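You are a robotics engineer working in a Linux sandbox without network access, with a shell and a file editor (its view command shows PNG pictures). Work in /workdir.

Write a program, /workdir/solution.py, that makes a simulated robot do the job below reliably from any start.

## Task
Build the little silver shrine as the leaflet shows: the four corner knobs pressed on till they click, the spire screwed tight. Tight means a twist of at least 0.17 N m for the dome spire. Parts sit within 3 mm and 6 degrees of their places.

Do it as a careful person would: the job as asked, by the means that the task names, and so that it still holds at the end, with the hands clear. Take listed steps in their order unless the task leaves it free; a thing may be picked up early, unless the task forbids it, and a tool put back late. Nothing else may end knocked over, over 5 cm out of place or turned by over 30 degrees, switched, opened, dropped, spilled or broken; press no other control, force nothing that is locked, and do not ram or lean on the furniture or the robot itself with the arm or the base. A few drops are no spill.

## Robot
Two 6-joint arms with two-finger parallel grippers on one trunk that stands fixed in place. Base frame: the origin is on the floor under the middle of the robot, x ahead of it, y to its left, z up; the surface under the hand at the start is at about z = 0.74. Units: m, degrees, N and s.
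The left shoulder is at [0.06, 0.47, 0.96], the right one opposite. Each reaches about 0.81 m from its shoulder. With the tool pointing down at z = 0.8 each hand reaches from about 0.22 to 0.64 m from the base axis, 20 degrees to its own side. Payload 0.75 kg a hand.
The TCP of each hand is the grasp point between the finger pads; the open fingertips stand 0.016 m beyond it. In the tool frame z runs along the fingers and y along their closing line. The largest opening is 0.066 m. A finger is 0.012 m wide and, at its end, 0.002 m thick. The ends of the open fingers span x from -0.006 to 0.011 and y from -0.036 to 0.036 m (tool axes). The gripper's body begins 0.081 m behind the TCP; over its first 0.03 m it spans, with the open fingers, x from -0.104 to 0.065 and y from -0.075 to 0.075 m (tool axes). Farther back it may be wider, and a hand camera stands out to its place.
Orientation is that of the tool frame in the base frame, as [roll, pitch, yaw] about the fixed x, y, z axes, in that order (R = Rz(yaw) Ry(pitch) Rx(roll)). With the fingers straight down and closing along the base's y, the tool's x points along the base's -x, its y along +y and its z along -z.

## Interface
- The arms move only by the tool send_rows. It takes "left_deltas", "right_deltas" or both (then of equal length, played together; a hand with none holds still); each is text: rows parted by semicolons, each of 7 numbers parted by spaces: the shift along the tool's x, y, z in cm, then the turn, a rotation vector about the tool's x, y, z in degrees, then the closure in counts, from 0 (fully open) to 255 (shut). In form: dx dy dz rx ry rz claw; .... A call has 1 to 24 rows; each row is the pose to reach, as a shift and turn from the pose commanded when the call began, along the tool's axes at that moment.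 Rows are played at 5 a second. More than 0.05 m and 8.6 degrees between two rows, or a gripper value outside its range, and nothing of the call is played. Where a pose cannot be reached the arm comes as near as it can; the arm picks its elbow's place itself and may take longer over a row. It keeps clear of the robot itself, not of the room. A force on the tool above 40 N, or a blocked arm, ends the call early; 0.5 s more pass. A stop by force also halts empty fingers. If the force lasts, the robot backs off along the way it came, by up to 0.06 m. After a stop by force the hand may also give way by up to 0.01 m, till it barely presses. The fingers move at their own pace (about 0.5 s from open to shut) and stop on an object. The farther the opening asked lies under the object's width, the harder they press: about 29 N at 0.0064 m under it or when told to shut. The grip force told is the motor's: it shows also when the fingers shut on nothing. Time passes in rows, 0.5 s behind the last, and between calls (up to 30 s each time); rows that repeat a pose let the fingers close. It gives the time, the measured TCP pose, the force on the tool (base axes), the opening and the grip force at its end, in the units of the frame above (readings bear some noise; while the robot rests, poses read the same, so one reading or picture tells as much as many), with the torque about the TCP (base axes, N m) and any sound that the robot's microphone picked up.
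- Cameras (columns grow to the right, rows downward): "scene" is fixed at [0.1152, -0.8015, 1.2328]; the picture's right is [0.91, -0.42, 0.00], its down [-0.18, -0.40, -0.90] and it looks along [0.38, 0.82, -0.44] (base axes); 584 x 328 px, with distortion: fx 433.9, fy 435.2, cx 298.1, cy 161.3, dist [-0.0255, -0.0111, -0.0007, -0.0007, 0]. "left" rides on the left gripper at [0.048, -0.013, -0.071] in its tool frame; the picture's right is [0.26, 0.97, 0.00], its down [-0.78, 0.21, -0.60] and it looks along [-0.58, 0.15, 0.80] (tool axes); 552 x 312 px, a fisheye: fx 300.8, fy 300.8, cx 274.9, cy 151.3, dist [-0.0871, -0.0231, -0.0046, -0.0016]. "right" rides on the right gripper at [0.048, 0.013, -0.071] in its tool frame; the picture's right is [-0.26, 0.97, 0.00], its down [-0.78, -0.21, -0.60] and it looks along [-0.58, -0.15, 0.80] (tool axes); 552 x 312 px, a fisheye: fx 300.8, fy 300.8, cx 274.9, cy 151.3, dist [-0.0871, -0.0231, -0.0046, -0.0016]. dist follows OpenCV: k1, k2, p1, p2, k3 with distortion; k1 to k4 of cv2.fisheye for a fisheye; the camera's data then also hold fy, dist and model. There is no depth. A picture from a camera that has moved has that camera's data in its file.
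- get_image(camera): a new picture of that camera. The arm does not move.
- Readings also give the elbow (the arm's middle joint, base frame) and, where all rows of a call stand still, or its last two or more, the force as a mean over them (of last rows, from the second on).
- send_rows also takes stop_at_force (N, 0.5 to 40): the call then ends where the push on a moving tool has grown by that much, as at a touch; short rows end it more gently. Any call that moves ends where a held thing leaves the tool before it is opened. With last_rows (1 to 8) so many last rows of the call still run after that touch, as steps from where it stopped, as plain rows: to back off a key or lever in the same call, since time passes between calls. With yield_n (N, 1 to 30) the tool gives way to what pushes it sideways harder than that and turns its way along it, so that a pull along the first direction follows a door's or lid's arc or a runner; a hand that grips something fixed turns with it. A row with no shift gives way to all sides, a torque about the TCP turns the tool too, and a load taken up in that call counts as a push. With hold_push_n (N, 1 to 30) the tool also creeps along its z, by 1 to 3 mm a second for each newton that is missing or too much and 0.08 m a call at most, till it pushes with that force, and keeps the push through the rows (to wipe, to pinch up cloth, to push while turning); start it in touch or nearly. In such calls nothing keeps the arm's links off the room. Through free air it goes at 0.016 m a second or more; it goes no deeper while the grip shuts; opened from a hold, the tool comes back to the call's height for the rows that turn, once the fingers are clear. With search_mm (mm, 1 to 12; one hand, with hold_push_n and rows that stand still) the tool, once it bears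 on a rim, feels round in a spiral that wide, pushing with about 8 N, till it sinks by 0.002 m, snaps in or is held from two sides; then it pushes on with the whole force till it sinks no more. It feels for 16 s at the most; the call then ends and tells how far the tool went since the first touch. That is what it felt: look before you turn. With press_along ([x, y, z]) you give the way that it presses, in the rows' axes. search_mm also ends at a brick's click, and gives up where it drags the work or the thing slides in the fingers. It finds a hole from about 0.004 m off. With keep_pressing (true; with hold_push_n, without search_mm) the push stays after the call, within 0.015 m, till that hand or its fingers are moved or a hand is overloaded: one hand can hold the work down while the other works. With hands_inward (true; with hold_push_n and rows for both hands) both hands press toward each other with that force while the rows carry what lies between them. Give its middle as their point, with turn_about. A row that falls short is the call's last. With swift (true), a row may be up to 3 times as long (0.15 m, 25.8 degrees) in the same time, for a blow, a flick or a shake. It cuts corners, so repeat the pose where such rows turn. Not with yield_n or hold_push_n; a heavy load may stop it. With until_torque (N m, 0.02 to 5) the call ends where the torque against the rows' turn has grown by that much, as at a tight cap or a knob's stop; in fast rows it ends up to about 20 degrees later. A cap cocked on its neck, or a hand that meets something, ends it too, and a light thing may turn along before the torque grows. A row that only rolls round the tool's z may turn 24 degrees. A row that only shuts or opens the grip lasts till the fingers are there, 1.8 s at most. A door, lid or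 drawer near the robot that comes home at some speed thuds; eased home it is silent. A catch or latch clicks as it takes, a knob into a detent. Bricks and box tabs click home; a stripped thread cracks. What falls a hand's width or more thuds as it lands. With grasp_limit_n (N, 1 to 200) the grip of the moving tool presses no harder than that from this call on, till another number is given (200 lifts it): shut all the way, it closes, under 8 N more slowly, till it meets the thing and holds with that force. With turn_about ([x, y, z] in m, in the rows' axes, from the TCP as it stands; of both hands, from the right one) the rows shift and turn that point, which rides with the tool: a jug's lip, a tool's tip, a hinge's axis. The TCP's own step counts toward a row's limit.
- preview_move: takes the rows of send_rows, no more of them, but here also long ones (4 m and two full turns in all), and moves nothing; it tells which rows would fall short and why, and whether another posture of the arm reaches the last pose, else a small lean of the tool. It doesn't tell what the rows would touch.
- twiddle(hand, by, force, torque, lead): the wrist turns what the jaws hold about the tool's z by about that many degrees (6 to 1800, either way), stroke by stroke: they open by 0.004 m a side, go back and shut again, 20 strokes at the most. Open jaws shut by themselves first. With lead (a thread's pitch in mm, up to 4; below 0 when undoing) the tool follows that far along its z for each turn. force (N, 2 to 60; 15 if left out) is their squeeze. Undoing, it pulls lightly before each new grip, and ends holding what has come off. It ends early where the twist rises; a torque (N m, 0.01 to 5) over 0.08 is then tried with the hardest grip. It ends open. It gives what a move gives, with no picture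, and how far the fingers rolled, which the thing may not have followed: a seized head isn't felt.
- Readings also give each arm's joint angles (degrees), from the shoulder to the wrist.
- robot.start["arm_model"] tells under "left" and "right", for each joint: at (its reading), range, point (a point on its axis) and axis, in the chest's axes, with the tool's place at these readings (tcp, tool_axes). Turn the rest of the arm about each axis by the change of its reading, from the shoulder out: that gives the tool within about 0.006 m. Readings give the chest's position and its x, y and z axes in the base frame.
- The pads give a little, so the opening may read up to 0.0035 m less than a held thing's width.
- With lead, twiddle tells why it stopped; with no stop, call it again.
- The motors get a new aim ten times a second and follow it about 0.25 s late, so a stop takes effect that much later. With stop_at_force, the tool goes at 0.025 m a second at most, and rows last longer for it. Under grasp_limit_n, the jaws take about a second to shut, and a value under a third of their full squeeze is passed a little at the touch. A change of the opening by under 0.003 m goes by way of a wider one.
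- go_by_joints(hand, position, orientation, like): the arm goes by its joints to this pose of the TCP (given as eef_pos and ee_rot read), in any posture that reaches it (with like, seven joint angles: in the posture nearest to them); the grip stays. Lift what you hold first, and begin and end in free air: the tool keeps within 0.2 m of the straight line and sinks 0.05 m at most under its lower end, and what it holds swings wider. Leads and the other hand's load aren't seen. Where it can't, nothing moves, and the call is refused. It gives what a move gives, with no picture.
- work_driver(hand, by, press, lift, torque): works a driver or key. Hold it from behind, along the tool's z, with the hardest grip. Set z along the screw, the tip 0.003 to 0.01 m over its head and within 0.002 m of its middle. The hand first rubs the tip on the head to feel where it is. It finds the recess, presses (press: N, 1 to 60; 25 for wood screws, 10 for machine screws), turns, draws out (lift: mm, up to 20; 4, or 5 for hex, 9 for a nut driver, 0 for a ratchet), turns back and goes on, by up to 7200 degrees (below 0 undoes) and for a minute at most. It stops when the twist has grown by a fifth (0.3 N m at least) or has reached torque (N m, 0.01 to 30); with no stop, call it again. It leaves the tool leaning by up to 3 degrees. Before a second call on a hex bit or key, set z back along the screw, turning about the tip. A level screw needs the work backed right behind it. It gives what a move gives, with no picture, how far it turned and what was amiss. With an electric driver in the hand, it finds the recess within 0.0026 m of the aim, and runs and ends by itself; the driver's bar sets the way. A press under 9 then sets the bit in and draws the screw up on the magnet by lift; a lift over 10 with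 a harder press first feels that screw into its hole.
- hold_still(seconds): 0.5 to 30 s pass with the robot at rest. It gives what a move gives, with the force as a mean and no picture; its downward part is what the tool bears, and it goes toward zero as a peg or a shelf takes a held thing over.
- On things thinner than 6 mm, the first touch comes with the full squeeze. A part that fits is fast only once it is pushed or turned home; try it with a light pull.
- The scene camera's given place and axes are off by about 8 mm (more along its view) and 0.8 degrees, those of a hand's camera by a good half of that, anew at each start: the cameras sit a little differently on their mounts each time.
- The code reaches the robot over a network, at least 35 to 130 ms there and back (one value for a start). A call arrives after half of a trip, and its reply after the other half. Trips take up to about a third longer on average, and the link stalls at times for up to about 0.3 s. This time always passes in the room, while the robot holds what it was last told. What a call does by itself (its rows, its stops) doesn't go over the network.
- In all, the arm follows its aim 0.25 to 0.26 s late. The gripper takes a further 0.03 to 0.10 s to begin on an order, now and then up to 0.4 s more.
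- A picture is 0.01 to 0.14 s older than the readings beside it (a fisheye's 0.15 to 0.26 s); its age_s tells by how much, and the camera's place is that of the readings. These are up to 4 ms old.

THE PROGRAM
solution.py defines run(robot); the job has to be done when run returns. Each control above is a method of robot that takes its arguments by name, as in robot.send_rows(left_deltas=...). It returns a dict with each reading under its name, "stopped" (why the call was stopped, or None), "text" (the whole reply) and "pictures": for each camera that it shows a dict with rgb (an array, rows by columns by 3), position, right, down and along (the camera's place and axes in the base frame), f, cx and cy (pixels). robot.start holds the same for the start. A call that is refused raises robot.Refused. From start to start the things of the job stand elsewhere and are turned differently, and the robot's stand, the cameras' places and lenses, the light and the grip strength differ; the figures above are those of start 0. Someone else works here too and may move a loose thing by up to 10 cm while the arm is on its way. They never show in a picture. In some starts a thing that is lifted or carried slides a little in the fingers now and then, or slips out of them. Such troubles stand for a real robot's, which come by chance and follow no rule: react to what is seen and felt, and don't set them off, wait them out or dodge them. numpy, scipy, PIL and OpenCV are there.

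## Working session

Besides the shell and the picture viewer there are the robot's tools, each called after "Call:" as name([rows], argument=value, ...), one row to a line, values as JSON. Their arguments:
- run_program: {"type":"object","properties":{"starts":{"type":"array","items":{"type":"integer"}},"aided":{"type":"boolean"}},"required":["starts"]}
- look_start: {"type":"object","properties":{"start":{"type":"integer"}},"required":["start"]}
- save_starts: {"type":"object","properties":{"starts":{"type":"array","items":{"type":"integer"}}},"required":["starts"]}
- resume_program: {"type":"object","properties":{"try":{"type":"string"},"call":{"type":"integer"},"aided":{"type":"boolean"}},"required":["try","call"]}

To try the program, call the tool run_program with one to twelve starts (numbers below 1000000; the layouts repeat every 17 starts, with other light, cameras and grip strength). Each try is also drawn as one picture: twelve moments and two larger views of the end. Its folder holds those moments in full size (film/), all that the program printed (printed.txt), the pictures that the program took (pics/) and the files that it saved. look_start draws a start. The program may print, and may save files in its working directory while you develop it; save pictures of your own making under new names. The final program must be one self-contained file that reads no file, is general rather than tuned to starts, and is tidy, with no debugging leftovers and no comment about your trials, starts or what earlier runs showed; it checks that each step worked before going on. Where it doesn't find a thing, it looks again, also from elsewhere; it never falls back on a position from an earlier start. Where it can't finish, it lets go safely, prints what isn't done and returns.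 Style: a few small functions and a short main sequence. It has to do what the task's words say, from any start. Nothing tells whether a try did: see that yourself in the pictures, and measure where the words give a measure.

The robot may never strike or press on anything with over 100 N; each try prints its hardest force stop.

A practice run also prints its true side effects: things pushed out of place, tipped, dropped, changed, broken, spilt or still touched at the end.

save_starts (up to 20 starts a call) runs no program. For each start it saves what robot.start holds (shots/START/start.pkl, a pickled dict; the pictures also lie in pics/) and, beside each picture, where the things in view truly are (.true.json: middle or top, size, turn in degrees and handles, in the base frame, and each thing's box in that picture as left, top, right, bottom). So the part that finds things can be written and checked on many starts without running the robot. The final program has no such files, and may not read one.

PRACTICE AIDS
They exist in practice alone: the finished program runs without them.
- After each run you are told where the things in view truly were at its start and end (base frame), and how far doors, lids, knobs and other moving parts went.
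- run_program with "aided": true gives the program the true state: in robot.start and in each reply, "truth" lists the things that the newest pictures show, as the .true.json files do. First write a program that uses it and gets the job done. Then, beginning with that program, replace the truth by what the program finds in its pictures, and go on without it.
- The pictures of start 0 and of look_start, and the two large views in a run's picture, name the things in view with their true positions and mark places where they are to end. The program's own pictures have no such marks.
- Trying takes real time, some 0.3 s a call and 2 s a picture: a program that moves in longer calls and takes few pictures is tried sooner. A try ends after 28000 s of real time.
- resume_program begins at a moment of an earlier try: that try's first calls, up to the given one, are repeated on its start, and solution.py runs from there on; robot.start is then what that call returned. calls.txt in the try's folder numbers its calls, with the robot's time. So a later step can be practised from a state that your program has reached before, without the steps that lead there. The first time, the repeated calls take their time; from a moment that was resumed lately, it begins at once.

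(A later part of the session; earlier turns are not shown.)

```bash
cd /workdir; ls; wc -l src/*.py *.py
```

```text
body.pkl
build.py
bundle.py
cam0.py
dev.py
dev.txt
dry.py
e1.py
e2.py
e3.py
e4.py
e5.py
e6.py
e7.py
f1.py
finger.pkl
fit0.py
hook.py
k1.py
k2.py
k3.py
k4.py
k5.py
k6.py
k7.py
k8.py
kin19.pkl
kin3.pkl
kin38.pkl
kin57.pkl
kin76.pkl
kin95.pkl
lib.py
lib0.py
lib1.py
m_all.py
m_finger.py
m_knob.py
m_pl2.py
m_plinth.py
mont.py
pics
runs
s1.py
sh.py
shots
show.py
solution.py
src
start0
t1.py
t10.py
t11.py
t12.py
t2.py
t3.py
t4.py
t5.py
t6.py
t7.py
t8.py
t9.py
tab.py
v
x_body.py
x_data.py
x_exp1.py
x_truth.py
    70 src/a_geometry.py
    81 src/b_shapes.py
   191 src/c_vision.py
   139 src/d_arm.py
    77 src/e_parts.py
    47 src/f_calibration.py
    62 src/g_bench.py
   108 src/h_planning.py
     6 build.py
    63 bundle.py
    19 cam0.py
    44 dev.py
    35 dry.py
    32 e1.py
    14 e2.py
    15 e3.py
    11 e4.py
    20 e5.py
    23 e6.py
    10 e7.py
    16 f1.py
   138 fit0.py
    33 hook.py
    29 k1.py
    15 k2.py
    20 k3.py
    20 k4.py
    15 k5.py
    16 k6.py
     8 k7.py
    16 k8.py
   775 lib.py
    24 lib0.py
    82 lib1.py
    20 m_all.py
    53 m_finger.py
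     5 m_knob.py
    29 m_pl2.py
    31 m_plinth.py
    12 mont.py
    17 s1.py
     8 sh.py
    12 show.py
   794 solution.py
    12 t1.py
    11 t10.py
    50 t11.py
    12 t12.py
    21 t2.py
    13 t3.py
    20 t4.py
    12 t5.py
    18 t6.py
    13 t7.py
    45 t8.py
    11 t9.py
    11 tab.py
    18 x_body.py
    64 x_data.py
   158 x_exp1.py
    13 x_truth.py
  3757 total
```

```bash
cd /workdir; cat src/a_*.py src/b_*.py src/c_*.py
```

```text
"""Builds the little silver shrine with two arms, guided by the hand cameras."""
import cv2
import numpy as np
from scipy.optimize import least_squares
from scipy.spatial import ConvexHull
from scipy.spatial.transform import Rotation

MM = 1e-3
DEG = np.pi / 180
X, Y, Z = np.eye(3)
TRAY_TOP = 0.752
TABLE_TOP = 0.740


class Trouble(Exception):
    """A step did not work."""


# ---------------------------------------------------------------- geometry
# A pose is a 4 x 4 matrix. Lengths are in m, except in the parts' drawings (mm).

def turn(vector):
    pose = np.eye(4)
    pose[:3, :3] = cv2.Rodrigues(np.asarray(vector, float))[0]
    return pose


def shift(vector):
    pose = np.eye(4)
    pose[:3, 3] = vector
    return pose


def turn_of(pose):
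    return Rotation.from_matrix(pose[:3, :3]).as_rotvec()


def inverse(pose):
    return np.linalg.inv(pose)


def apply(pose, points):
    return points @ pose[:3, :3].T + pose[:3, 3]


def length(vectors):
    return np.linalg.norm(vectors, axis=-1)


def unit(vectors):
    return vectors / (length(vectors)[..., None] + 1e-12)


def nudge(pose, step):
    """The pose shifted by step[:3] and turned about its origin by step[3:]."""
    moved = turn(step[3:]) @ pose
    moved[:3, 3] = pose[:3, 3] + step[:3]
    return moved


def step_to(start, goal):
    """The step that nudges start onto goal."""
    return np.r_[goal[:3, 3] - start[:3, 3], turn_of(goal @ inverse(start))]


def pointing_down(yaw, lean=0.0, toward=0.0):
    """A tool orientation whose fingertips lean out in the compass direction toward."""
    axis = np.array([np.sin(toward), -np.cos(toward), 0])
    return turn(lean * axis) @ turn(yaw * Z) @ turn(np.pi * Y)


# ------------------------------------------------------------------ shapes

def ring(radius, z, x=0, y=0, corners=24):
    angles = np.arange(corners) * 2 * np.pi / corners
    return np.c_[x + radius * np.cos(angles), y + radius * np.sin(angles), np.full(corners, z)]


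def rectangle(half_x, half_y, z, x=0, y=0):
    return np.array([[-1, -1, 0], [1, -1, 0], [1, 1, 0], [-1, 1, 0]]) * [half_x, half_y, 0] + [x, y, z]


def block(half_x, half_y, low, high, x=0, y=0):
    return np.vstack([rectangle(half_x, half_y, z, x, y) for z in (low, high)])


def lathe(*profile, x=0, y=0):
    return np.vstack([ring(radius, z, x, y) for radius, z in profile])


def plate(half_thickness, *profile):
    return np.array([[side * half, face * half_thickness, z]
                     for half, z in profile for side in (-1, 1) for face in (-1, 1)])


def hull_edges(points):
    """The edges of a convex solid, each with the normals of its two faces."""
    hull = ConvexHull(points)
    normals = hull.equations[:, :3]
    for face, corners in enumerate(hull.simplices):
        for corner, other in enumerate(hull.neighbors[face]):
            if other > face and normals[face] @ normals[other] < 0.99999:
                yield *points[np.delete(corners, corner)], normals[face], normals[other]


class Shape:
    """Convex solids, and marks on their top faces, sampled along their edges."""

    def __init__(self, colour, solids, marks=(), spacing=1.5, creases=False):
        self.colour, self.spacing, self.creases = colour, spacing, creases
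        self.solids = [np.asarray(points, float) * MM for points in solids]
        self.planes = [np.unique(ConvexHull(points).equations.round(6), axis=0) for points in self.solids]
        edges = [(*edge, False) for points in self.solids for edge in hull_edges(points)]
        edges += [(a * MM, b * MM, Z, Z, True) for loop in marks for a, b in zip(loop, np.roll(loop, 1, 0))]
        samples = []
        for a, b, first, second, mark in edges:
            span = length(b - a) / (spacing * MM)
            count = max(1, round(span))
            for share in (np.arange(count) + 0.5) / count:
                sharp = mark or (creases and first @ second < 0.85)
                samples.append((a + share * (b - a), unit(b - a), first, second, sharp, span / count))
        self.points, self.along, self.first, self.second, self.sharp, self.weight = map(np.array, zip(*samples))
        self.cloud = self.points[np.unique((self.points / (3 * MM)).round(), axis=0, return_index=True)[1]]

    def gap(self, points):
        """How far, at least, each point is from the shape; below zero, it is inside."""
        return np.min([(points @ planes[:, :3].T + planes[:, 3]).max(1) for planes in self.planes], 0)

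    def crossing(self, eye, points):
        """Which sight lines meet the shape before their point, and which behind it."""
        before, behind = np.zeros((2, len(points)), bool)
        for planes in self.planes:
            height = points @ planes[:, :3].T + planes[:, 3] + 0.1 * MM
            slope = (eye - points) @ planes[:, :3].T + 1e-15
            reach = -height / slope
            enter = np.where(slope < 0, reach, -np.inf).max(1)
            leave = np.where(slope > 0, reach, 1).min(1)
            before |= np.maximum(enter, 0) < leave
            behind |= enter < np.minimum(leave, 0)
        return before, behind

    def edges_seen(self, eye):
        """The samples that show as edges from the eye, and which of them are outline."""
        sight = eye - self.points
        first, second = (sight * self.first).sum(1) > 0, (sight * self.second).sum(1) > 0
        index = np.flatnonzero((first != second) | (self.sharp & first))
        hidden, backed = self.crossing(eye, self.points[index])
        outline = (first != second)[index] & ~backed
        keep = ~hidden & (outline | self.sharp[index] | self.creases)
        return index[keep], outline[keep]


# ------------------------------------------------------------------ vision

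def nominal_mount(sign):
    """A hand camera's pose in its tool's frame."""
    axes = np.array([[-0.2565 * sign, 0.9665, 0], [-0.7758, -0.2058 * sign, -0.5965], [-0.5765, -0.153 * sign, 0.8026]])
    pose = shift([0.048, 0.013 * sign, -0.071])
    pose[:3, :3] = Rotation.from_matrix(axes.T).as_matrix()
    return pose


# Sections of a finger in the tool's frame (mm): z, lowest x, highest x, and y from the pad's plane, inner and outer.
FINGER = np.array([[16, -1.8, 8.1, 0.1, 1.9], [-32, -19.2, 17.6, 4.9, 23], [-62, -30, 28, 5, 42]])


def finger_corners(opening, side, sections=FINGER):
    return np.array([[x * MM, side * (opening / 2 + y * MM), z * MM]
                     for z, *rest in sections for x in rest[:2] for y in rest[2:]])


def ramp(values, start, end):
    return np.clip((values - start) / (end - start), 0, 1).astype(np.float32)


def sample(image, pixels):
    flat = pixels.reshape(len(pixels), -1, 2).astype(np.float32)
    values = cv2.remap(image, flat, None, cv2.INTER_LINEAR, borderMode=cv2.BORDER_REPLICATE)
    return values.reshape(pixels.shape[:-1] + image.shape[2:])


class Picture:
    """A hand camera's picture, with where it was taken and what its pixels are made of."""

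    def __init__(self, data, arm):
        self.arm, self.q, self.opening = arm, arm.q, arm.opening
        self.focal = np.array([data["f"], data["fy"]])
        self.centre = np.array([data["cx"], data["cy"]])
        self.distortion = np.r_[data["dist"][::-1], 1]
        self.rgb = np.asarray(data["rgb"], np.float32)
        self.size = np.array(self.rgb.shape[1::-1])
        self.free = self.beside_fingers()
        self.made_of = self.materials()

    @property
    def pose(self):
        return self.arm.true_pose(self.q) @ self.arm.mount

    def project(self, points):
        """The pixels of points given in the camera's frame."""
        radius = length(points[..., :2]) + 1e-12
        angle = np.minimum(np.arctan2(radius, points[..., 2]), 1.25)
        scale = angle * np.polyval(self.distortion, angle ** 2) / radius
        return points[..., :2] * scale[..., None] * self.focal + self.centre

    def rays(self, pixels):
        """The sight lines of pixels, in the camera's frame."""
        plane = (pixels - self.centre) / self.focal
        angles = np.linspace(0, 1.25, 200)
        angle = np.interp(length(plane), angles * np.polyval(self.distortion, angles ** 2), angles)[..., None]
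        return np.concatenate([np.sin(angle) * unit(plane), np.cos(angle)], -1)

    def finger_pixels(self, sections):
        covered = np.zeros(self.rgb.shape[:2], np.uint8)
        for side in (-1, 1):
            for pair in zip(sections, sections[1:]):
                corners = apply(inverse(self.arm.mount), finger_corners(self.opening, side, pair))
                hull = cv2.convexHull((corners[:, :2] / corners[:, 2:].clip(0.004)).astype(np.float32))[:, 0]
                loop = np.vstack([np.linspace(a, b, 12) for a, b in zip(hull, np.roll(hull, -1, 0))])
                cv2.fillPoly(covered, [self.project(np.c_[loop, np.ones(len(loop))]).round().astype(np.int32)], 1)
        return covered

    def beside_fingers(self):
        """One where the picture shows the room, zero on the fingers and around the lens's circle."""
        free = 1 - cv2.dilate(self.finger_pixels(FINGER), np.ones((7, 7), np.uint8))
        free &= cv2.circle(np.zeros_like(free), self.centre.round().astype(int).tolist(), 268, 1, -1)
        return cv2.copyMakeBorder(free[3:-3, 3:-3], 3, 3, 3, 3, cv2.BORDER_CONSTANT).astype(np.float32)

    def materials(self):
        """How much each pixel looks like each material, with the grey fingers as white balance."""
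        smooth = cv2.GaussianBlur(self.rgb, (0, 0), 0.7)
        logs = np.log(smooth + 6)
        warm, yellow, bright = logs[..., 0] - logs[..., 1], logs[..., 1] - logs[..., 2], smooth.max(2)
        fingers = (self.finger_pixels(FINGER[:2]) > 0) & (bright < 80) & (warm > -0.1)
        if fingers.sum() > 500:
            warm, yellow = warm - np.median(warm[fingers]), yellow - np.median(yellow[fingers])
        gold = ramp(yellow, 0.36, 0.62) * ramp(warm, -0.16, -0.04)
        grey = np.maximum(ramp(np.hypot(warm, yellow), 0.18, 0.10), ramp(smooth.min(2), 190, 220))
        return {"gold": np.maximum(gold, ramp(warm, 0.42, 0.6)), "red": ramp(warm, 0.42, 0.6),
                "silver": grey * ramp(bright, 45, 75), "felt": ramp(warm, -0.2, -0.3),
                "dark": ramp(bright, 95, 60)}


class Trace:
    """The edges that a shape at a pose should show in a picture."""

    def __init__(self, picture, camera, shape, pose, screens=(), masked=True):
        self.picture, self.shape, self.view = picture, shape, inverse(camera)
        index, self.outline = shape.edges_seen(apply(inverse(pose), camera[:3, 3]))
        self.points = apply(pose, shape.points[index])
        self.pixels = self.project(self.points)
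        along = self.project(self.points + 0.1 * MM * shape.along[index] @ pose[:3, :3].T) - self.pixels
        outward = self.project(self.points + 0.1 * MM * (shape.first + shape.second)[index] @ pose[:3, :3].T)
        self.normals = unit(along[:, ::-1] * [1, -1])
        self.normals *= np.where(((outward - self.pixels) * self.normals).sum(1) < 0, -1, 1)[:, None]
        self.weight = np.minimum(length(along) * 10 * shape.spacing * shape.weight[index] / 3, 1)
        self.whole = self.weight.sum() + 1e-9
        if len(index):
            inside = ((self.pixels > 3) & (self.pixels < picture.size - 4)).all(1)
            self.weight *= inside * (sample(picture.free, self.pixels) if masked else 1)
        for screen, place in screens:
            self.weight *= ~screen.crossing(apply(inverse(place), camera[:3, 3]), apply(inverse(place), self.points))[0]
        keep = self.weight > 0
        self.points, self.pixels, self.normals, self.outline, self.weight = (
            values[keep] for values in (self.points, self.pixels, self.normals, self.outline, self.weight))

    def project(self, points):
        return self.picture.project(apply(self.view, points))

    def matches(self, spread):
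        """How far out along each normal the picture has the edge (pixels), and how clear it is."""
        steps = np.arange(-np.ceil(2.5 * spread) - 3, np.ceil(2.5 * spread) + 3.1, 0.5)
        line = self.pixels[:, None] + steps[:, None] * self.normals[:, None]
        across = self.normals[:, None, ::-1] * [1, -1]
        colours = sum(sample(self.picture.rgb, line + side * across) for side in (-1, 0, 1)) / 3
        material = sample(self.picture.made_of[self.shape.colour], line)
        slope = length(colours[:, 6:-4] - colours[:, 4:-6])
        inner, outer = material[:, :-10], material[:, 10:]
        fitting = np.where(self.outline[:, None], (0.15 + inner) * (1.3 - outer) / 1.5, 0.5)
        fitting *= np.where(self.outline[:, None] & (self.shape.colour == "gold"), inner > outer + 0.2, 1)
        clearness = (slope ** 2 / (slope ** 2 + 10 ** 2) * fitting)[:, 1:-1]
        peak = (slope[:, 1:-1] >= slope[:, :-2]) & (slope[:, 1:-1] > slope[:, 2:])
        score = peak * clearness * slope[:, 1:-1] ** 0.3 * np.exp(-0.5 * (steps[6:-6] / spread) ** 2)
        rows, best = np.arange(len(score)), score.argmax(1)
        before, top, after = (slope[rows, best + k] for k in range(3))
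        offset = steps[6 + best] + 0.25 * (before - after) / np.minimum(before - 2 * top + after, -1e-6)
        return offset, np.minimum(2 * clearness[rows, best], 1) * (score[rows, best] > 0)

    def best_shift(self, reach):
        """The sideways step (pixels) at which the outline best parts the material from the rest."""
        every = np.flatnonzero(self.outline)[::1 + self.outline.sum() // 120]
        if len(every) < 4:
            return np.zeros(2), 0
        steps = np.linspace(-reach, reach, 2 * min(int(reach / 1.5) + 1, 16) + 1)
        shifts = np.stack(np.meshgrid(steps, steps), -1).reshape(-1, 2)
        gap = max(2, steps[1] - steps[0])
        material = cv2.GaussianBlur(self.picture.made_of[self.shape.colour], (0, 0), gap / 2)
        places = self.pixels[every] + shifts[:, None]
        contrast = sample(material, places - gap * self.normals[every]) - sample(material, places + gap * self.normals[every])
        scores = (contrast * sample(self.picture.free, places)) @ self.weight[every] / self.weight[every].sum()
        best = np.argmax(scores - 0.05 * (length(shifts) / reach) ** 2)
        return shifts[best], scores[best]

    def jacobian(self, origin):
        """How the edges move along their normals as the shape is nudged."""
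        motions = [step[:3] + np.cross(step[3:], self.points - origin) for step in np.eye(6)]
        return np.stack([((self.project(self.points + 1e-5 * motion) - self.pixels) * self.normals).sum(1) / 1e-5
                         for motion in motions], 1)


class Fit:
    """A pose that lays a shape's edges on a picture's.

    slack is how far the pose may be from the guess, by the six parts of a step; reach is how many
    pixels aside the shape is sought first. score is the share of edges found, seen the share in view.
    """

    def __init__(self, picture, shape, guess, slack, reach=0, camera=None, spreads=(4, 3, 2, 1.3, 1.1), **options):
        camera = picture.pose if camera is None else camera
        prior = np.diag(np.asarray(slack, float) ** -2) if np.ndim(slack) == 1 else np.linalg.inv(slack)
        self.pose, self.score, self.seen, self.information = guess, 0, 0, prior
        for count, spread in enumerate(((reach,) if reach else ()) + tuple(spreads)):
            trace = Trace(picture, camera, shape, self.pose, **options)
            if len(trace.points) < 6:
                self.score = self.seen = 0
                return
            if reach and count == 0:
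                offset, clearness, spread = trace.normals @ trace.best_shift(reach)[0], 1, 3
            else:
                offset, clearness = trace.matches(spread)
            jacobian, pull = trace.jacobian(self.pose[:3, 3]), prior @ step_to(self.pose, guess)
            step = np.zeros(6)
            for again in range(4):
                miss = offset - jacobian @ step
                outlier = (miss / (0.6 * spread)) ** 2 * (again > 0)
                weighted = jacobian.T * (trace.weight * clearness / (1 + outlier) ** 2 / spread ** 2)
                self.information = weighted @ jacobian + prior
                step = np.linalg.solve(self.information, weighted @ offset + pull)
            self.pose = nudge(self.pose, step)
        self.score = trace.weight @ (clearness * (abs(miss) < 0.9)) / trace.weight.sum()
        self.seen = trace.weight.sum() / trace.whole
```

```bash
cd /workdir; cat src/d_*.py src/e_*.py src/f_*.py src/g_*.py src/h_*.py
```

```text
# -------------------------------------------------------------------- arms

UPPER_ARM, ELBOW_OFFSET, FOREARM, HAND = 0.3059, 11.31 * DEG, 0.300, 0.1997
JOINT_RANGE = np.array([[-165, -100, 34, -165, 12, -168], [165, 67, 172, 165, 122, 168]]) * DEG
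JOINT_SAG = np.array([0, 1.25, 0.5, 0, 0, 0]) * DEG
JOINT_FRICTION = np.array([0.12, 1.15, 0.45, 0.14, 0.22, 0.18]) * DEG
FULL_OPENING = 0.0661


class Arm:
    """One arm. Its poses are true ones: the readings put right by the joints' offsets."""

    def __init__(self, robot, side):
        self.robot, self.side = robot, side
        self.sign = 1 if side == "right" else -1
        self.shoulder = np.add(robot.start["arm_model"][side]["point"][1], robot.start["chest position"])
        self.offsets = np.array([0, 1.0, 0, 0, 0, 0]) * DEG
        self.base_error = np.zeros(3)
        self.mount = nominal_mount(self.sign)
        self.claw = 0
        self.aim = self.load = self.hold = self.grasp = None
        self.note(robot.start)

    def forward(self, q):
        elbow = UPPER_ARM * np.array([np.sin(q[1] + ELBOW_OFFSET), 0, np.cos(q[1] + ELBOW_OFFSET)])
        return (shift(self.shoulder) @ turn(q[0] * Z) @ shift(elbow) @ turn((q[1] + q[2]) * Y)
                @ shift(FOREARM * Z) @ turn(q[3] * Z) @ turn(q[4] * Y) @ turn(q[5] * Z) @ shift(HAND * Z))

    def backward(self, pose):
        wrist = pose[:3, 3] - HAND * pose[:3, 2] - self.shoulder
        cosine = (wrist @ wrist - UPPER_ARM ** 2 - FOREARM ** 2) / (2 * UPPER_ARM * FOREARM)
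        bend = np.arccos(np.clip(cosine, -1, 1))
        swing = np.arctan2(wrist[1], wrist[0])
        upper = (np.arctan2(length(wrist[:2]), wrist[2])
                 - np.arctan2(FOREARM * np.sin(bend), UPPER_ARM + FOREARM * np.cos(bend)))
        rest = (turn(swing * Z) @ turn((upper + bend) * Y)).T @ pose
        return np.array([swing, upper - ELBOW_OFFSET, bend + ELBOW_OFFSET, np.arctan2(rest[1, 2], rest[0, 2]),
                         np.arccos(np.clip(rest[2, 2], -1, 1)), np.arctan2(rest[2, 1], -rest[2, 0])])

    def true_pose(self, q):
        return shift(self.base_error) @ self.forward(q + self.offsets)

    def joints_for(self, pose):
        return self.backward(shift(-self.base_error) @ pose) - self.offsets

    def room(self, pose):
        """How far the nearest joint is from its limit at this pose; below zero, it is out of reach."""
        q = self.joints_for(pose)
        return min((q - JOINT_RANGE[0]).min(), (JOINT_RANGE[1] - q).min())

    def note(self, reply):
        self.reply = reply
        pose = shift(reply[self.side + "_eef_pos"])
        pose[:3, :3] = Rotation.from_euler("xyz", reply[self.side + "_ee_rot"], degrees=True).as_matrix()
        self.q = self.backward(pose)
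        self.tool = self.true_pose(self.q)
        self.opening = reply[self.side + "_gripper_width"]
        self.force = np.array(reply[self.side + "_contact_force"])
        return reply

    def take_aim(self, q=None):
        """Gives the motors an absolute aim, as the rows count from an aim that a stop leaves unknown."""
        self.aim = self.q - JOINT_SAG if q is None else q
        pose = self.forward(self.aim)
        angles = Rotation.from_matrix(pose[:3, :3]).as_euler("xyz", degrees=True)
        self.note(self.robot.go_by_joints(hand=self.side, position=pose[:3, 3].tolist(), orientation=angles.tolist()))

    def send(self, aims, **options):
        """Plays motor aims as rows, and tells whether the call ran to its end."""
        origin = inverse(self.forward(self.aim))
        steps = [origin @ self.forward(q) for q in aims]
        rows = [" ".join(f"{value:.4f}" for value in (*step[:3, 3] * 100, *turn_of(step) / DEG)) for step in steps]
        text = ";".join(f"{row} {self.claw}" for row in rows)
        reply = self.note(self.robot.send_rows(**{self.side + "_deltas": text}, **options))
        self.aim = self.q if reply["stopped"] else aims[-1]
        return not reply["stopped"]

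    def follow(self, path, rest=0, **options):
        """Moves through joint angles, aiming beyond them by what sag and friction hold back."""
        if self.aim is None:
            self.take_aim()
        aims, lag = [self.aim], self.q - self.aim
        for before, q in zip([self.q] + list(path), path):
            way = np.sign(q - before)
            needed = JOINT_SAG - way * JOINT_FRICTION
            lag = np.where((abs(q - before) > 0.03 * DEG) & (way * (lag - needed) > 0), needed, lag)
            step = step_to(self.forward(aims[-1]), self.forward(q - lag))
            pieces = int(max(length(step[:3]) / 0.046, length(step[3:]) / (8 * DEG))) + 1
            aims += list(np.linspace(aims[-1], q - lag, pieces + 1)[1:])
        aims = aims[1:] + aims[-1:] * rest
        return all(self.send(aims[first:first + 24], **options) for first in range(0, len(aims), 24))

    def through(self, poses):
        """Joint angles, a row apart, that lead straight from pose to pose."""
        path = [self.q]
        for q in map(self.joints_for, poses):
            tools = [self.forward(angles) for angles in np.linspace(path[-1], q, 9)]
            steps = np.array([step_to(a, b) for a, b in zip(tools, tools[1:])])
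            count = 8 * max(length(steps[:, :3]).max() / 0.04, length(steps[:, 3:]).max() / (7.5 * DEG))
            path += list(np.linspace(path[-1], q, int(count + 0.99) + 1)[1:])
        return path[1:] or [q]

    def slide(self, goal, pace=0.02, **options):
        """Goes to a pose on a straight line, by pace a row."""
        step = step_to(self.tool, goal)
        count = int(max(length(step[:3]) / pace, length(step[3:]) / (6 * DEG))) + 1
        return self.follow([self.joints_for(nudge(self.tool, step * k / count)) for k in range(1, count + 1)], **options)

    def trim(self, goal, point):
        """Brings a point of the tool over its place at the goal by the wrist alone, which has the least friction."""
        def miss(wrist):
            tool = self.true_pose(np.r_[self.q[:3], wrist])
            return np.r_[(apply(tool, point) - apply(goal, point)) / [0.2 * MM, 0.2 * MM, 3 * MM],
                         turn_of(tool @ inverse(goal)) / [2 * DEG, 2 * DEG, 0.5 * DEG]]

        for _ in range(3):
            if length(miss(self.q[3:])[[0, 1, 5]]) < 3:
                break
            wrist = least_squares(miss, self.q[3:]).x
            change = np.where(abs(wrist - self.q[3:]) > 0.1 * DEG, wrist - self.q[3:], 0)
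            self.follow([self.q + np.r_[0, 0, 0, change] * share for share in (0.5, 1)], rest=1)

    def set_opening(self, opening, **options):
        self.claw = int(np.clip(round(255 * (1 - opening / FULL_OPENING)), 0, 255))
        self.follow([self.q], **options)

    def viewing(self, point, orientation, distance):
        """The tool's pose from which the point shows at that distance, just above the fingertips."""
        sight = self.mount[:3, 3] + distance * unit(np.array([-0.42, -0.11 * self.sign, 0.9]))
        return shift(point) @ orientation @ shift(-sight)

    def bearing(self, point):
        """The compass direction from the shoulder to a point."""
        return np.arctan2(point[1] - self.shoulder[1], point[0] - self.shoulder[0])

    def look(self):
        return Picture(self.robot.get_image(camera=self.side)["pictures"][self.side], self)



# ------------------------------------------------------------------- parts
# Each part's frame stands on the middle of its foot. The plinth's steps are at its -y side.

class Kind:
    """A kind of part, its places on the plinth (x, y, z, yaw) and how deep it goes in or over there.

    A grip is the pads' height on the part, the width there and how far they may close from the plate's
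    face (degrees), or None for any way round.
    """

    def __init__(self, name, shape, places, depth=0, grips=(), round=True):
        self.name, self.shape, self.depth, self.grips, self.round = name, shape, depth * MM, grips, round
        self.places = [shift(np.array(place[:3]) * MM) @ turn(place[3] * DEG * Z) for place in places]
        self.low, self.high = shape.points.min(0), shape.points.max(0)


CORNERS = [(x, y) for y in (37, -37) for x in (-47, 47)]

PLINTH = Kind("plinth", Shape(
    "silver",
    [block(70, 60, 0, 8), block(60, 50, 8, 22), block(66, 56, 22, 26), block(22, 14, 0, 10, y=-64),
     block(22, 8.8, 10, 18, y=-58.8), lathe((2.9, 26), (2.9, 35), y=-4.5), block(23.4, 5, 26, 38, y=41)]
    + [block(5, 16.3, 26, 38, x=x) for x in (-51.5, 51.5)]
    + [lathe((10.2, 26), (10.2, 38), x=x, y=y) for x, y in CORNERS],
    [rectangle(21, 2.4, 38, y=41)] + [rectangle(2.4, 13.9, 38, x=x) for x in (-51.5, 51.5)]
    + [ring(5.6, 38, x, y) for x, y in CORNERS], spacing=2.5, creases=True),
    [(0, 0, 0, 0)], round=False)

SEAT = Kind("lotus seat", Shape(
    "gold", [lathe((20.6, 0), (20.6, 3.5), (17.5, 6)), lathe((17.5, 6), (21.2, 15), (21.2, 17.9), (17.4, 19.2))],
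    [ring(17.4, 19.2)], spacing=2),
    [(0, -4.5, 26, 0)], 9, [(12, 41.5, None)])

PANEL = Kind("arched panel", Shape(
    "gold", [plate(1.8, (20, 0), (20, 13)), plate(1.8, (29, 13), (29, 53.7), (22.3, 71.7), (0, 87))], spacing=2),
    [(0, 41, 26, 0)], 12, [(58, 4, 0), (42, 58, 90)], round=False)

RAILING = Kind("side railing", Shape(
    "gold", [plate(1.7, (13, 0), (13, 13)), plate(1.7, (22, 13), (22, 36), (0, 45.3))]),
    [(x, 0, 26, 90) for x in (-51.5, 51.5)], 12, [(27, 4, 0), (27, 44, 90)], round=False)

PILLAR = Kind("pillar", Shape(
    "silver", [lathe((5.1, 0), (5.1, 10.2)), lathe((9.7, 10.2), (9.7, 15.1), (7.4, 17.1)), lathe((7.4, 15), (7.4, 90.4)),
               lathe((7.4, 90.4), (9.9, 94.5), (9.9, 99)), lathe((3, 99), (3, 111.2), (1.2, 114.1))], [ring(9.9, 99)]),
    [(x, y, 28, 0) for x, y in CORNERS], 10, [(76, 16, None)])

ROOF = Kind("roof", Shape(
    "silver", [block(66.4, 56.3, 0, 4.6), lathe((25.3, 4.6), (25.3, 20)), lathe((2.9, 20), (2.9, 69))],
    [ring(4.1, 4.6, x, y) for x, y in CORNERS] + [ring(25.3, 20)], spacing=2.5),
    [(0, 0, 127, 0)], 15, [(13, 51, None)], round=False)

KNOB = Kind("corner knob", Shape(
    "gold", [lathe((8.1, 0), (8.1, 11.2), (4.7, 15.1)), lathe((4.7, 15.1), (6.2, 18.5), (1.1, 27))], spacing=1),
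    [(x, y, 131.5, 0) for x, y in CORNERS], 10.5, [(8.5, 16, None)])

DOME = Kind("dome", Shape(
    "silver", [lathe((24.5, 0), (28.7, 6.3), (28.4, 17.7), (21.6, 27), (11.8, 35)), lathe((11.8, 35), (11.3, 38.1))],
    [ring(11.3, 38.1), ring(3.6, 38.1)], spacing=2),
    [(0, 0, 147, 0)], 49, [(10, 57, None)])

SPIRE = Kind("spire", Shape(
    "gold", [lathe((12.8, 0), (12.8, 12.9), (6.6, 14.9)), lathe((6.6, 14.9), (10.9, 24.5), (1, 50.1))]),
    [(0, 0, 185, 0)], 11, [(9, 25, None)])

LEAFLET = [SEAT, PANEL, RAILING, PILLAR, ROOF, KNOB, DOME, SPIRE]


class Part:
    """One part where it is believed to be. Once it is built in, place is its pose on the plinth."""

    def __init__(self, kind, pose, place=None):
        self.kind, self.pose, self.place = kind, pose, place

    def cloud(self):
        return apply(self.pose, self.kind.shape.cloud)

# ------------------------------------------------------------- calibration

def find_mount(arm, pictures):
    """Finds the camera's place on the hand from the outline of the open fingers."""
    fingers = Shape("dark", [finger_corners(FULL_OPENING, side, FINGER[:2]) / MM for side in (-1, 1)], spacing=1)
    fingers.weight[fingers.points[:, 2] < -0.030] = 0
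    rgb = np.mean([picture.rgb for picture in pictures], 0)
    first = pictures[0]
    mean = Picture({"rgb": rgb, "f": first.focal[0], "fy": first.focal[1], "cx": first.centre[0],
                    "cy": first.centre[1], "dist": first.distortion[-2::-1]}, arm)
    mean.free[:] = 1
    nominal = nominal_mount(arm.sign)
    fits = [Fit(mean, fingers, shift(depth * MM * nominal[:3, 2]), [6 * MM] * 3 + [0.4 * DEG] * 3, reach=30,
                camera=nominal, spreads=(6, 4, 3, 2, 1.5, 1.2), masked=False) for depth in (-6, 0, 6)]
    best = max(fits, key=lambda fit: fit.score)
    arm.mount = inverse(best.pose) @ nominal
    return best


def find_offsets(arms, sightings, places):
    """Finds the joints' offsets from sightings (picture, landmark's name, its pose in the camera's frame).

    places holds a guess of each landmark's pose, and is put right.
    """
    names = sorted({name for _, name, _ in sightings})
    guesses = [places[name] for name in names]
    expected = np.tile(np.r_[0, 1.0 * DEG, np.zeros(7)], len(arms))
    scale = np.r_[np.tile([0.7 * DEG, 0.7 * DEG, 0.7 * DEG, 2 * DEG, 2 * DEG, 2 * DEG, 2 * MM, 2 * MM, 5 * MM], len(arms)),
                  np.tile([0.05, 0.05, 1 * MM, 0.3 * DEG, 0.3 * DEG, 0.3], len(names))]

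    def misses(scaled):
        values = scaled * scale
        for arm, part in zip(arms, (values[:len(expected)] + expected).reshape(-1, 9)):
            arm.offsets, arm.base_error = part[:6], part[6:]
        for name, guess, step in zip(names, guesses, values[len(expected):].reshape(-1, 6)):
            places[name] = nudge(guess, step)
        errors = [step_to(inverse(picture.pose) @ places[name], seen)
                  / (np.array([MM, MM, 1.5 * MM, 0.6 * DEG, 0.6 * DEG, 0.4 * DEG]) * max(1, length(seen[:3, 3]) / 0.22) ** 2)
                  for picture, name, seen in sightings]
        return np.r_[np.ravel(errors), scaled]

    result = misses(least_squares(misses, np.zeros(len(scale)), loss="soft_l1", max_nfev=25).x)
    for arm in arms:
        arm.note(arm.reply)
    return result[:-len(scale)].reshape(-1, 6)



# ------------------------------------------------------------------- bench

HAND_BODY = Shape("dark", [block(30, 75, -115, -81), block(52, 26, -150, -100, x=-52), block(15, 28, -100, -62, x=51),
                           block(38, 38, -235, -115)], spacing=40)
HAND_FINGER = Shape("dark", [finger_corners(0, 1, pair) / MM for pair in (FINGER[:2], FINGER[1:])]
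                    + [block(30, 19, -81, -62, y=24)], spacing=40)
HAND_CORNERS, FINGER_CORNERS = np.vstack(HAND_BODY.solids), np.vstack(HAND_FINGER.solids)
EASEL_SLOPE = 0.4


class Bench:
    """What is known of the work place: the parts, their holders, the board and the easel behind it."""

    def __init__(self):
        self.parts = []
        self.holders = np.zeros((0, 3))
        self.board = np.array([[0.2, -0.6], [0.7, 0.3]])
        self.easel = 0.7

    @property
    def plinth(self):
        return next(part for part in self.parts if part.kind is PLINTH)

    def built(self):
        return [part for part in self.parts if part.place is not None]

    def loose(self, kind=None):
        return [part for part in self.parts if part.place is None and kind in (None, part.kind)]

    def move_shrine(self, pose):
        for part in self.built():
            part.pose = pose @ part.place

    def on_board(self, points, margin=0.0):
        return ((points[..., :2] > self.board[0] - margin) & (points[..., :2] < self.board[1] + margin)).all(-1)

    def ground(self, points, margin=0.0):
        return np.where(self.on_board(points, margin), TRAY_TOP, TABLE_TOP)

    def obstacles(self, parts):
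        (x0, y0), (x1, y1) = self.board
        corners = np.array([[x0, y0, TRAY_TOP], [x1, y0, TRAY_TOP], [x1, y1, TRAY_TOP], [x0, y1, TRAY_TOP]])
        rim = [np.linspace(a, b, 150) for a, b in zip(corners, np.roll(corners, 1, 0))]
        return np.vstack([self.holders] + rim + [part.cloud() for part in parts])

    def others(self, part):
        return self.obstacles([other for other in self.parts if other is not part])

    def gaps(self, tool, opening, points, level=0.0):
        """How far the hand keeps from the points and the easel, and how far above the ground it stays."""
        local = apply(inverse(tool), points)
        local = local[(abs(local - [-0.02, 0, -0.11]) < [0.11, 0.11, 0.15]).all(1)]
        folded = np.c_[local[:, 0], abs(local[:, 1]) - opening / 2, local[:, 2]]
        finger = FINGER_CORNERS + opening / 2 * Y
        corners = apply(tool, np.vstack([finger, finger * [1, -1, 1], HAND_CORNERS]))
        easel = self.easel + EASEL_SLOPE * (corners[:, 2] - TABLE_TOP) - corners[:, 0]
        floor = np.maximum(self.ground(corners, 3 * MM), level)
        unknown = ~self.on_board(corners, 0.02) & (length(corners[:, :2] - tool[:2, 3]) > 0.07)
        return (np.r_[np.minimum(HAND_BODY.gap(local), HAND_FINGER.gap(folded)), easel - 0.01],
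                (corners[:, 2] - np.where(unknown, TABLE_TOP + 0.09, floor)).min())


# ---------------------------------------------------------------- planning

SPINS = [turn(k * 15 * DEG * Z) for k in range(24)]
LEANS = [0] + [sign * lean * DEG for lean in (8, 16, 24, 31, 37, 43, 48, 54, 62, 76, 90) for sign in (1, -1)]
PAD_X = 2.5 * MM
HOVER = 0.045


class Grasp:
    """A way to hold a part: the tool's pose in the part's frame, the point between the pads, and the width there."""

    def __init__(self, tool, point, width, cost):
        self.tool, self.point, self.width, self.cost = tool, point, width, cost
        self.wide, self.ajar = (min(width + extra, FULL_OPENING) for extra in (16 * MM, 7 * MM))

    def spun(self, spin):
        return Grasp(spin @ self.tool, self.point, self.width, self.cost)


def grasps(kind):
    """The grasps of a kind, the plainest first, each with the spins about the part's axis that it allows."""
    for lean in LEANS:
        for height, width, across in kind.grips:
            for depth in (10, 13.5):
                tool = (shift(height * MM * Z) @ turn((across or 0) * DEG * Z) @ turn((np.pi + lean) * Y)
                        @ shift([-PAD_X, 0, -depth * MM]))
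                cost = (lean / (16 * DEG)) ** 2 + 2 * (depth > 10) + 3 * bool(across)
                yield Grasp(tool, height * MM * Z, width * MM, cost), range(0, 24, 1 if across is None else 12)


def pose_cost(bench, arm, tool, opening, points, rise, level=0.0):
    """How awkward it is to come down to this pose from so high; infinite where it can't be done."""
    if tool[2, 2] > -0.55:
        return np.inf
    room = min(arm.room(tool), arm.room(shift(rise * Z) @ tool))
    if room < 0:
        return np.inf
    gaps, height = bench.gaps(tool, opening, points, level)
    if gaps.min() < 2 * MM or height < 0.5 * MM:
        return np.inf
    crowding = 3 * np.log1p((np.clip(1 - gaps / (12 * MM), 0, 1) ** 2).sum())
    return (crowding + max(0, 3 - height / MM) + max(0, 2 - room / (5 * DEG)) ** 2 + (arm.joints_for(tool)[5] / 3) ** 2
            + (np.arccos(min(1, -tool[2, 2])) / (25 * DEG)) ** 2)


def put_costs(bench, arm, kind, grasp, goal, points, spins=range(24)):
    """The cost of setting the part down at the goal, for each spin of the grasp."""
    level = apply(goal, kind.shape.cloud)[:, 2].min()
    costs = np.full(24, np.inf)
    for spin in spins:
        costs[spin] = pose_cost(bench, arm, goal @ SPINS[spin] @ grasp.tool, grasp.ajar, points, kind.depth + 0.025, level)
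    return costs


def plan_move(bench, arm, part, goals, around_part=None, around_goal=None):
    """The cheapest (cost, grasp, goal) by which the arm takes the part to one of the goals."""
    around_part = bench.others(part) if around_part is None else around_part
    around_goal = around_part if around_goal is None else around_goal
    best = np.inf, None, None
    for grasp, spins in grasps(part.kind):
        if grasp.cost >= best[0]:
            continue
        pick = np.full(24, np.inf)
        for spin in spins:
            pick[spin] = pose_cost(bench, arm, part.pose @ SPINS[spin] @ grasp.tool, grasp.wide, around_part, HOVER)
        for goal in goals if grasp.cost + pick.min() < best[0] else ():
            put = put_costs(bench, arm, part.kind, grasp, goal, around_goal, spins)
            total = grasp.cost + pick + (put.min() if part.kind.round else np.minimum(put, np.roll(put, 12)))
            if total.min() < best[0]:
                best = total.min(), grasp.spun(SPINS[total.argmin()]), goal
    return best


def lifted(arm, pose, height):
    """The pose raised to a height, and drawn toward the shoulder as far as the arm needs."""
    raised = shift(max(0, height - pose[2, 3]) * Z) @ pose
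    inward = unit((arm.shoulder - pose[:3, 3]) * [1, 1, 0])
    return max((shift(inward * back) @ raised for back in np.arange(0, 0.15, 0.01)),
               key=lambda candidate: min(arm.room(candidate), 0))


def plan_way(bench, arm, goal):
    """Joint angles that lead to a pose, over everything on the bench."""
    points, load = bench.others(arm.load), arm.load

    def clearance(tool):
        gaps, height = bench.gaps(tool, arm.opening, points)
        if load is not None:
            local = apply(inverse(tool @ arm.hold), points)
            gaps = np.r_[gaps, np.maximum(load.kind.low - local, local - load.kind.high).max(1).min()]
        return min(gaps.min(), height)

    ends = arm.tool, goal
    margins = [min(clearance(end) - 2 * MM, 0.02) for end in ends]
    hang = 0.02 if load is None else max(0.02, apply(arm.hold, load.kind.shape.cloud)[:, 2].max())
    lowest = 0.835 + hang if length(goal[:2, 3] - arm.tool[:2, 3]) > 0.04 else 0
    ways = []
    for height in (lowest, *np.arange(max(lowest, 0.85) + 0.03, 1.13, 0.03)):
        way = arm.through([lifted(arm, end, height) for end in ends] + [goal])
        tools = [arm.true_pose(q) for a, b in zip([arm.q] + way, way) for q in ((a + b) / 2, b)]
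        spare = min(clearance(tool) - min(0.02, *(margin + 0.2 * length(tool[:2, 3] - end[:2, 3])
                                                  for margin, end in zip(margins, ends))) for tool in tools)
        if spare > 0:
            return way
        ways.append((spare, way))
    return max(ways, key=lambda entry: entry[0])[1]
```

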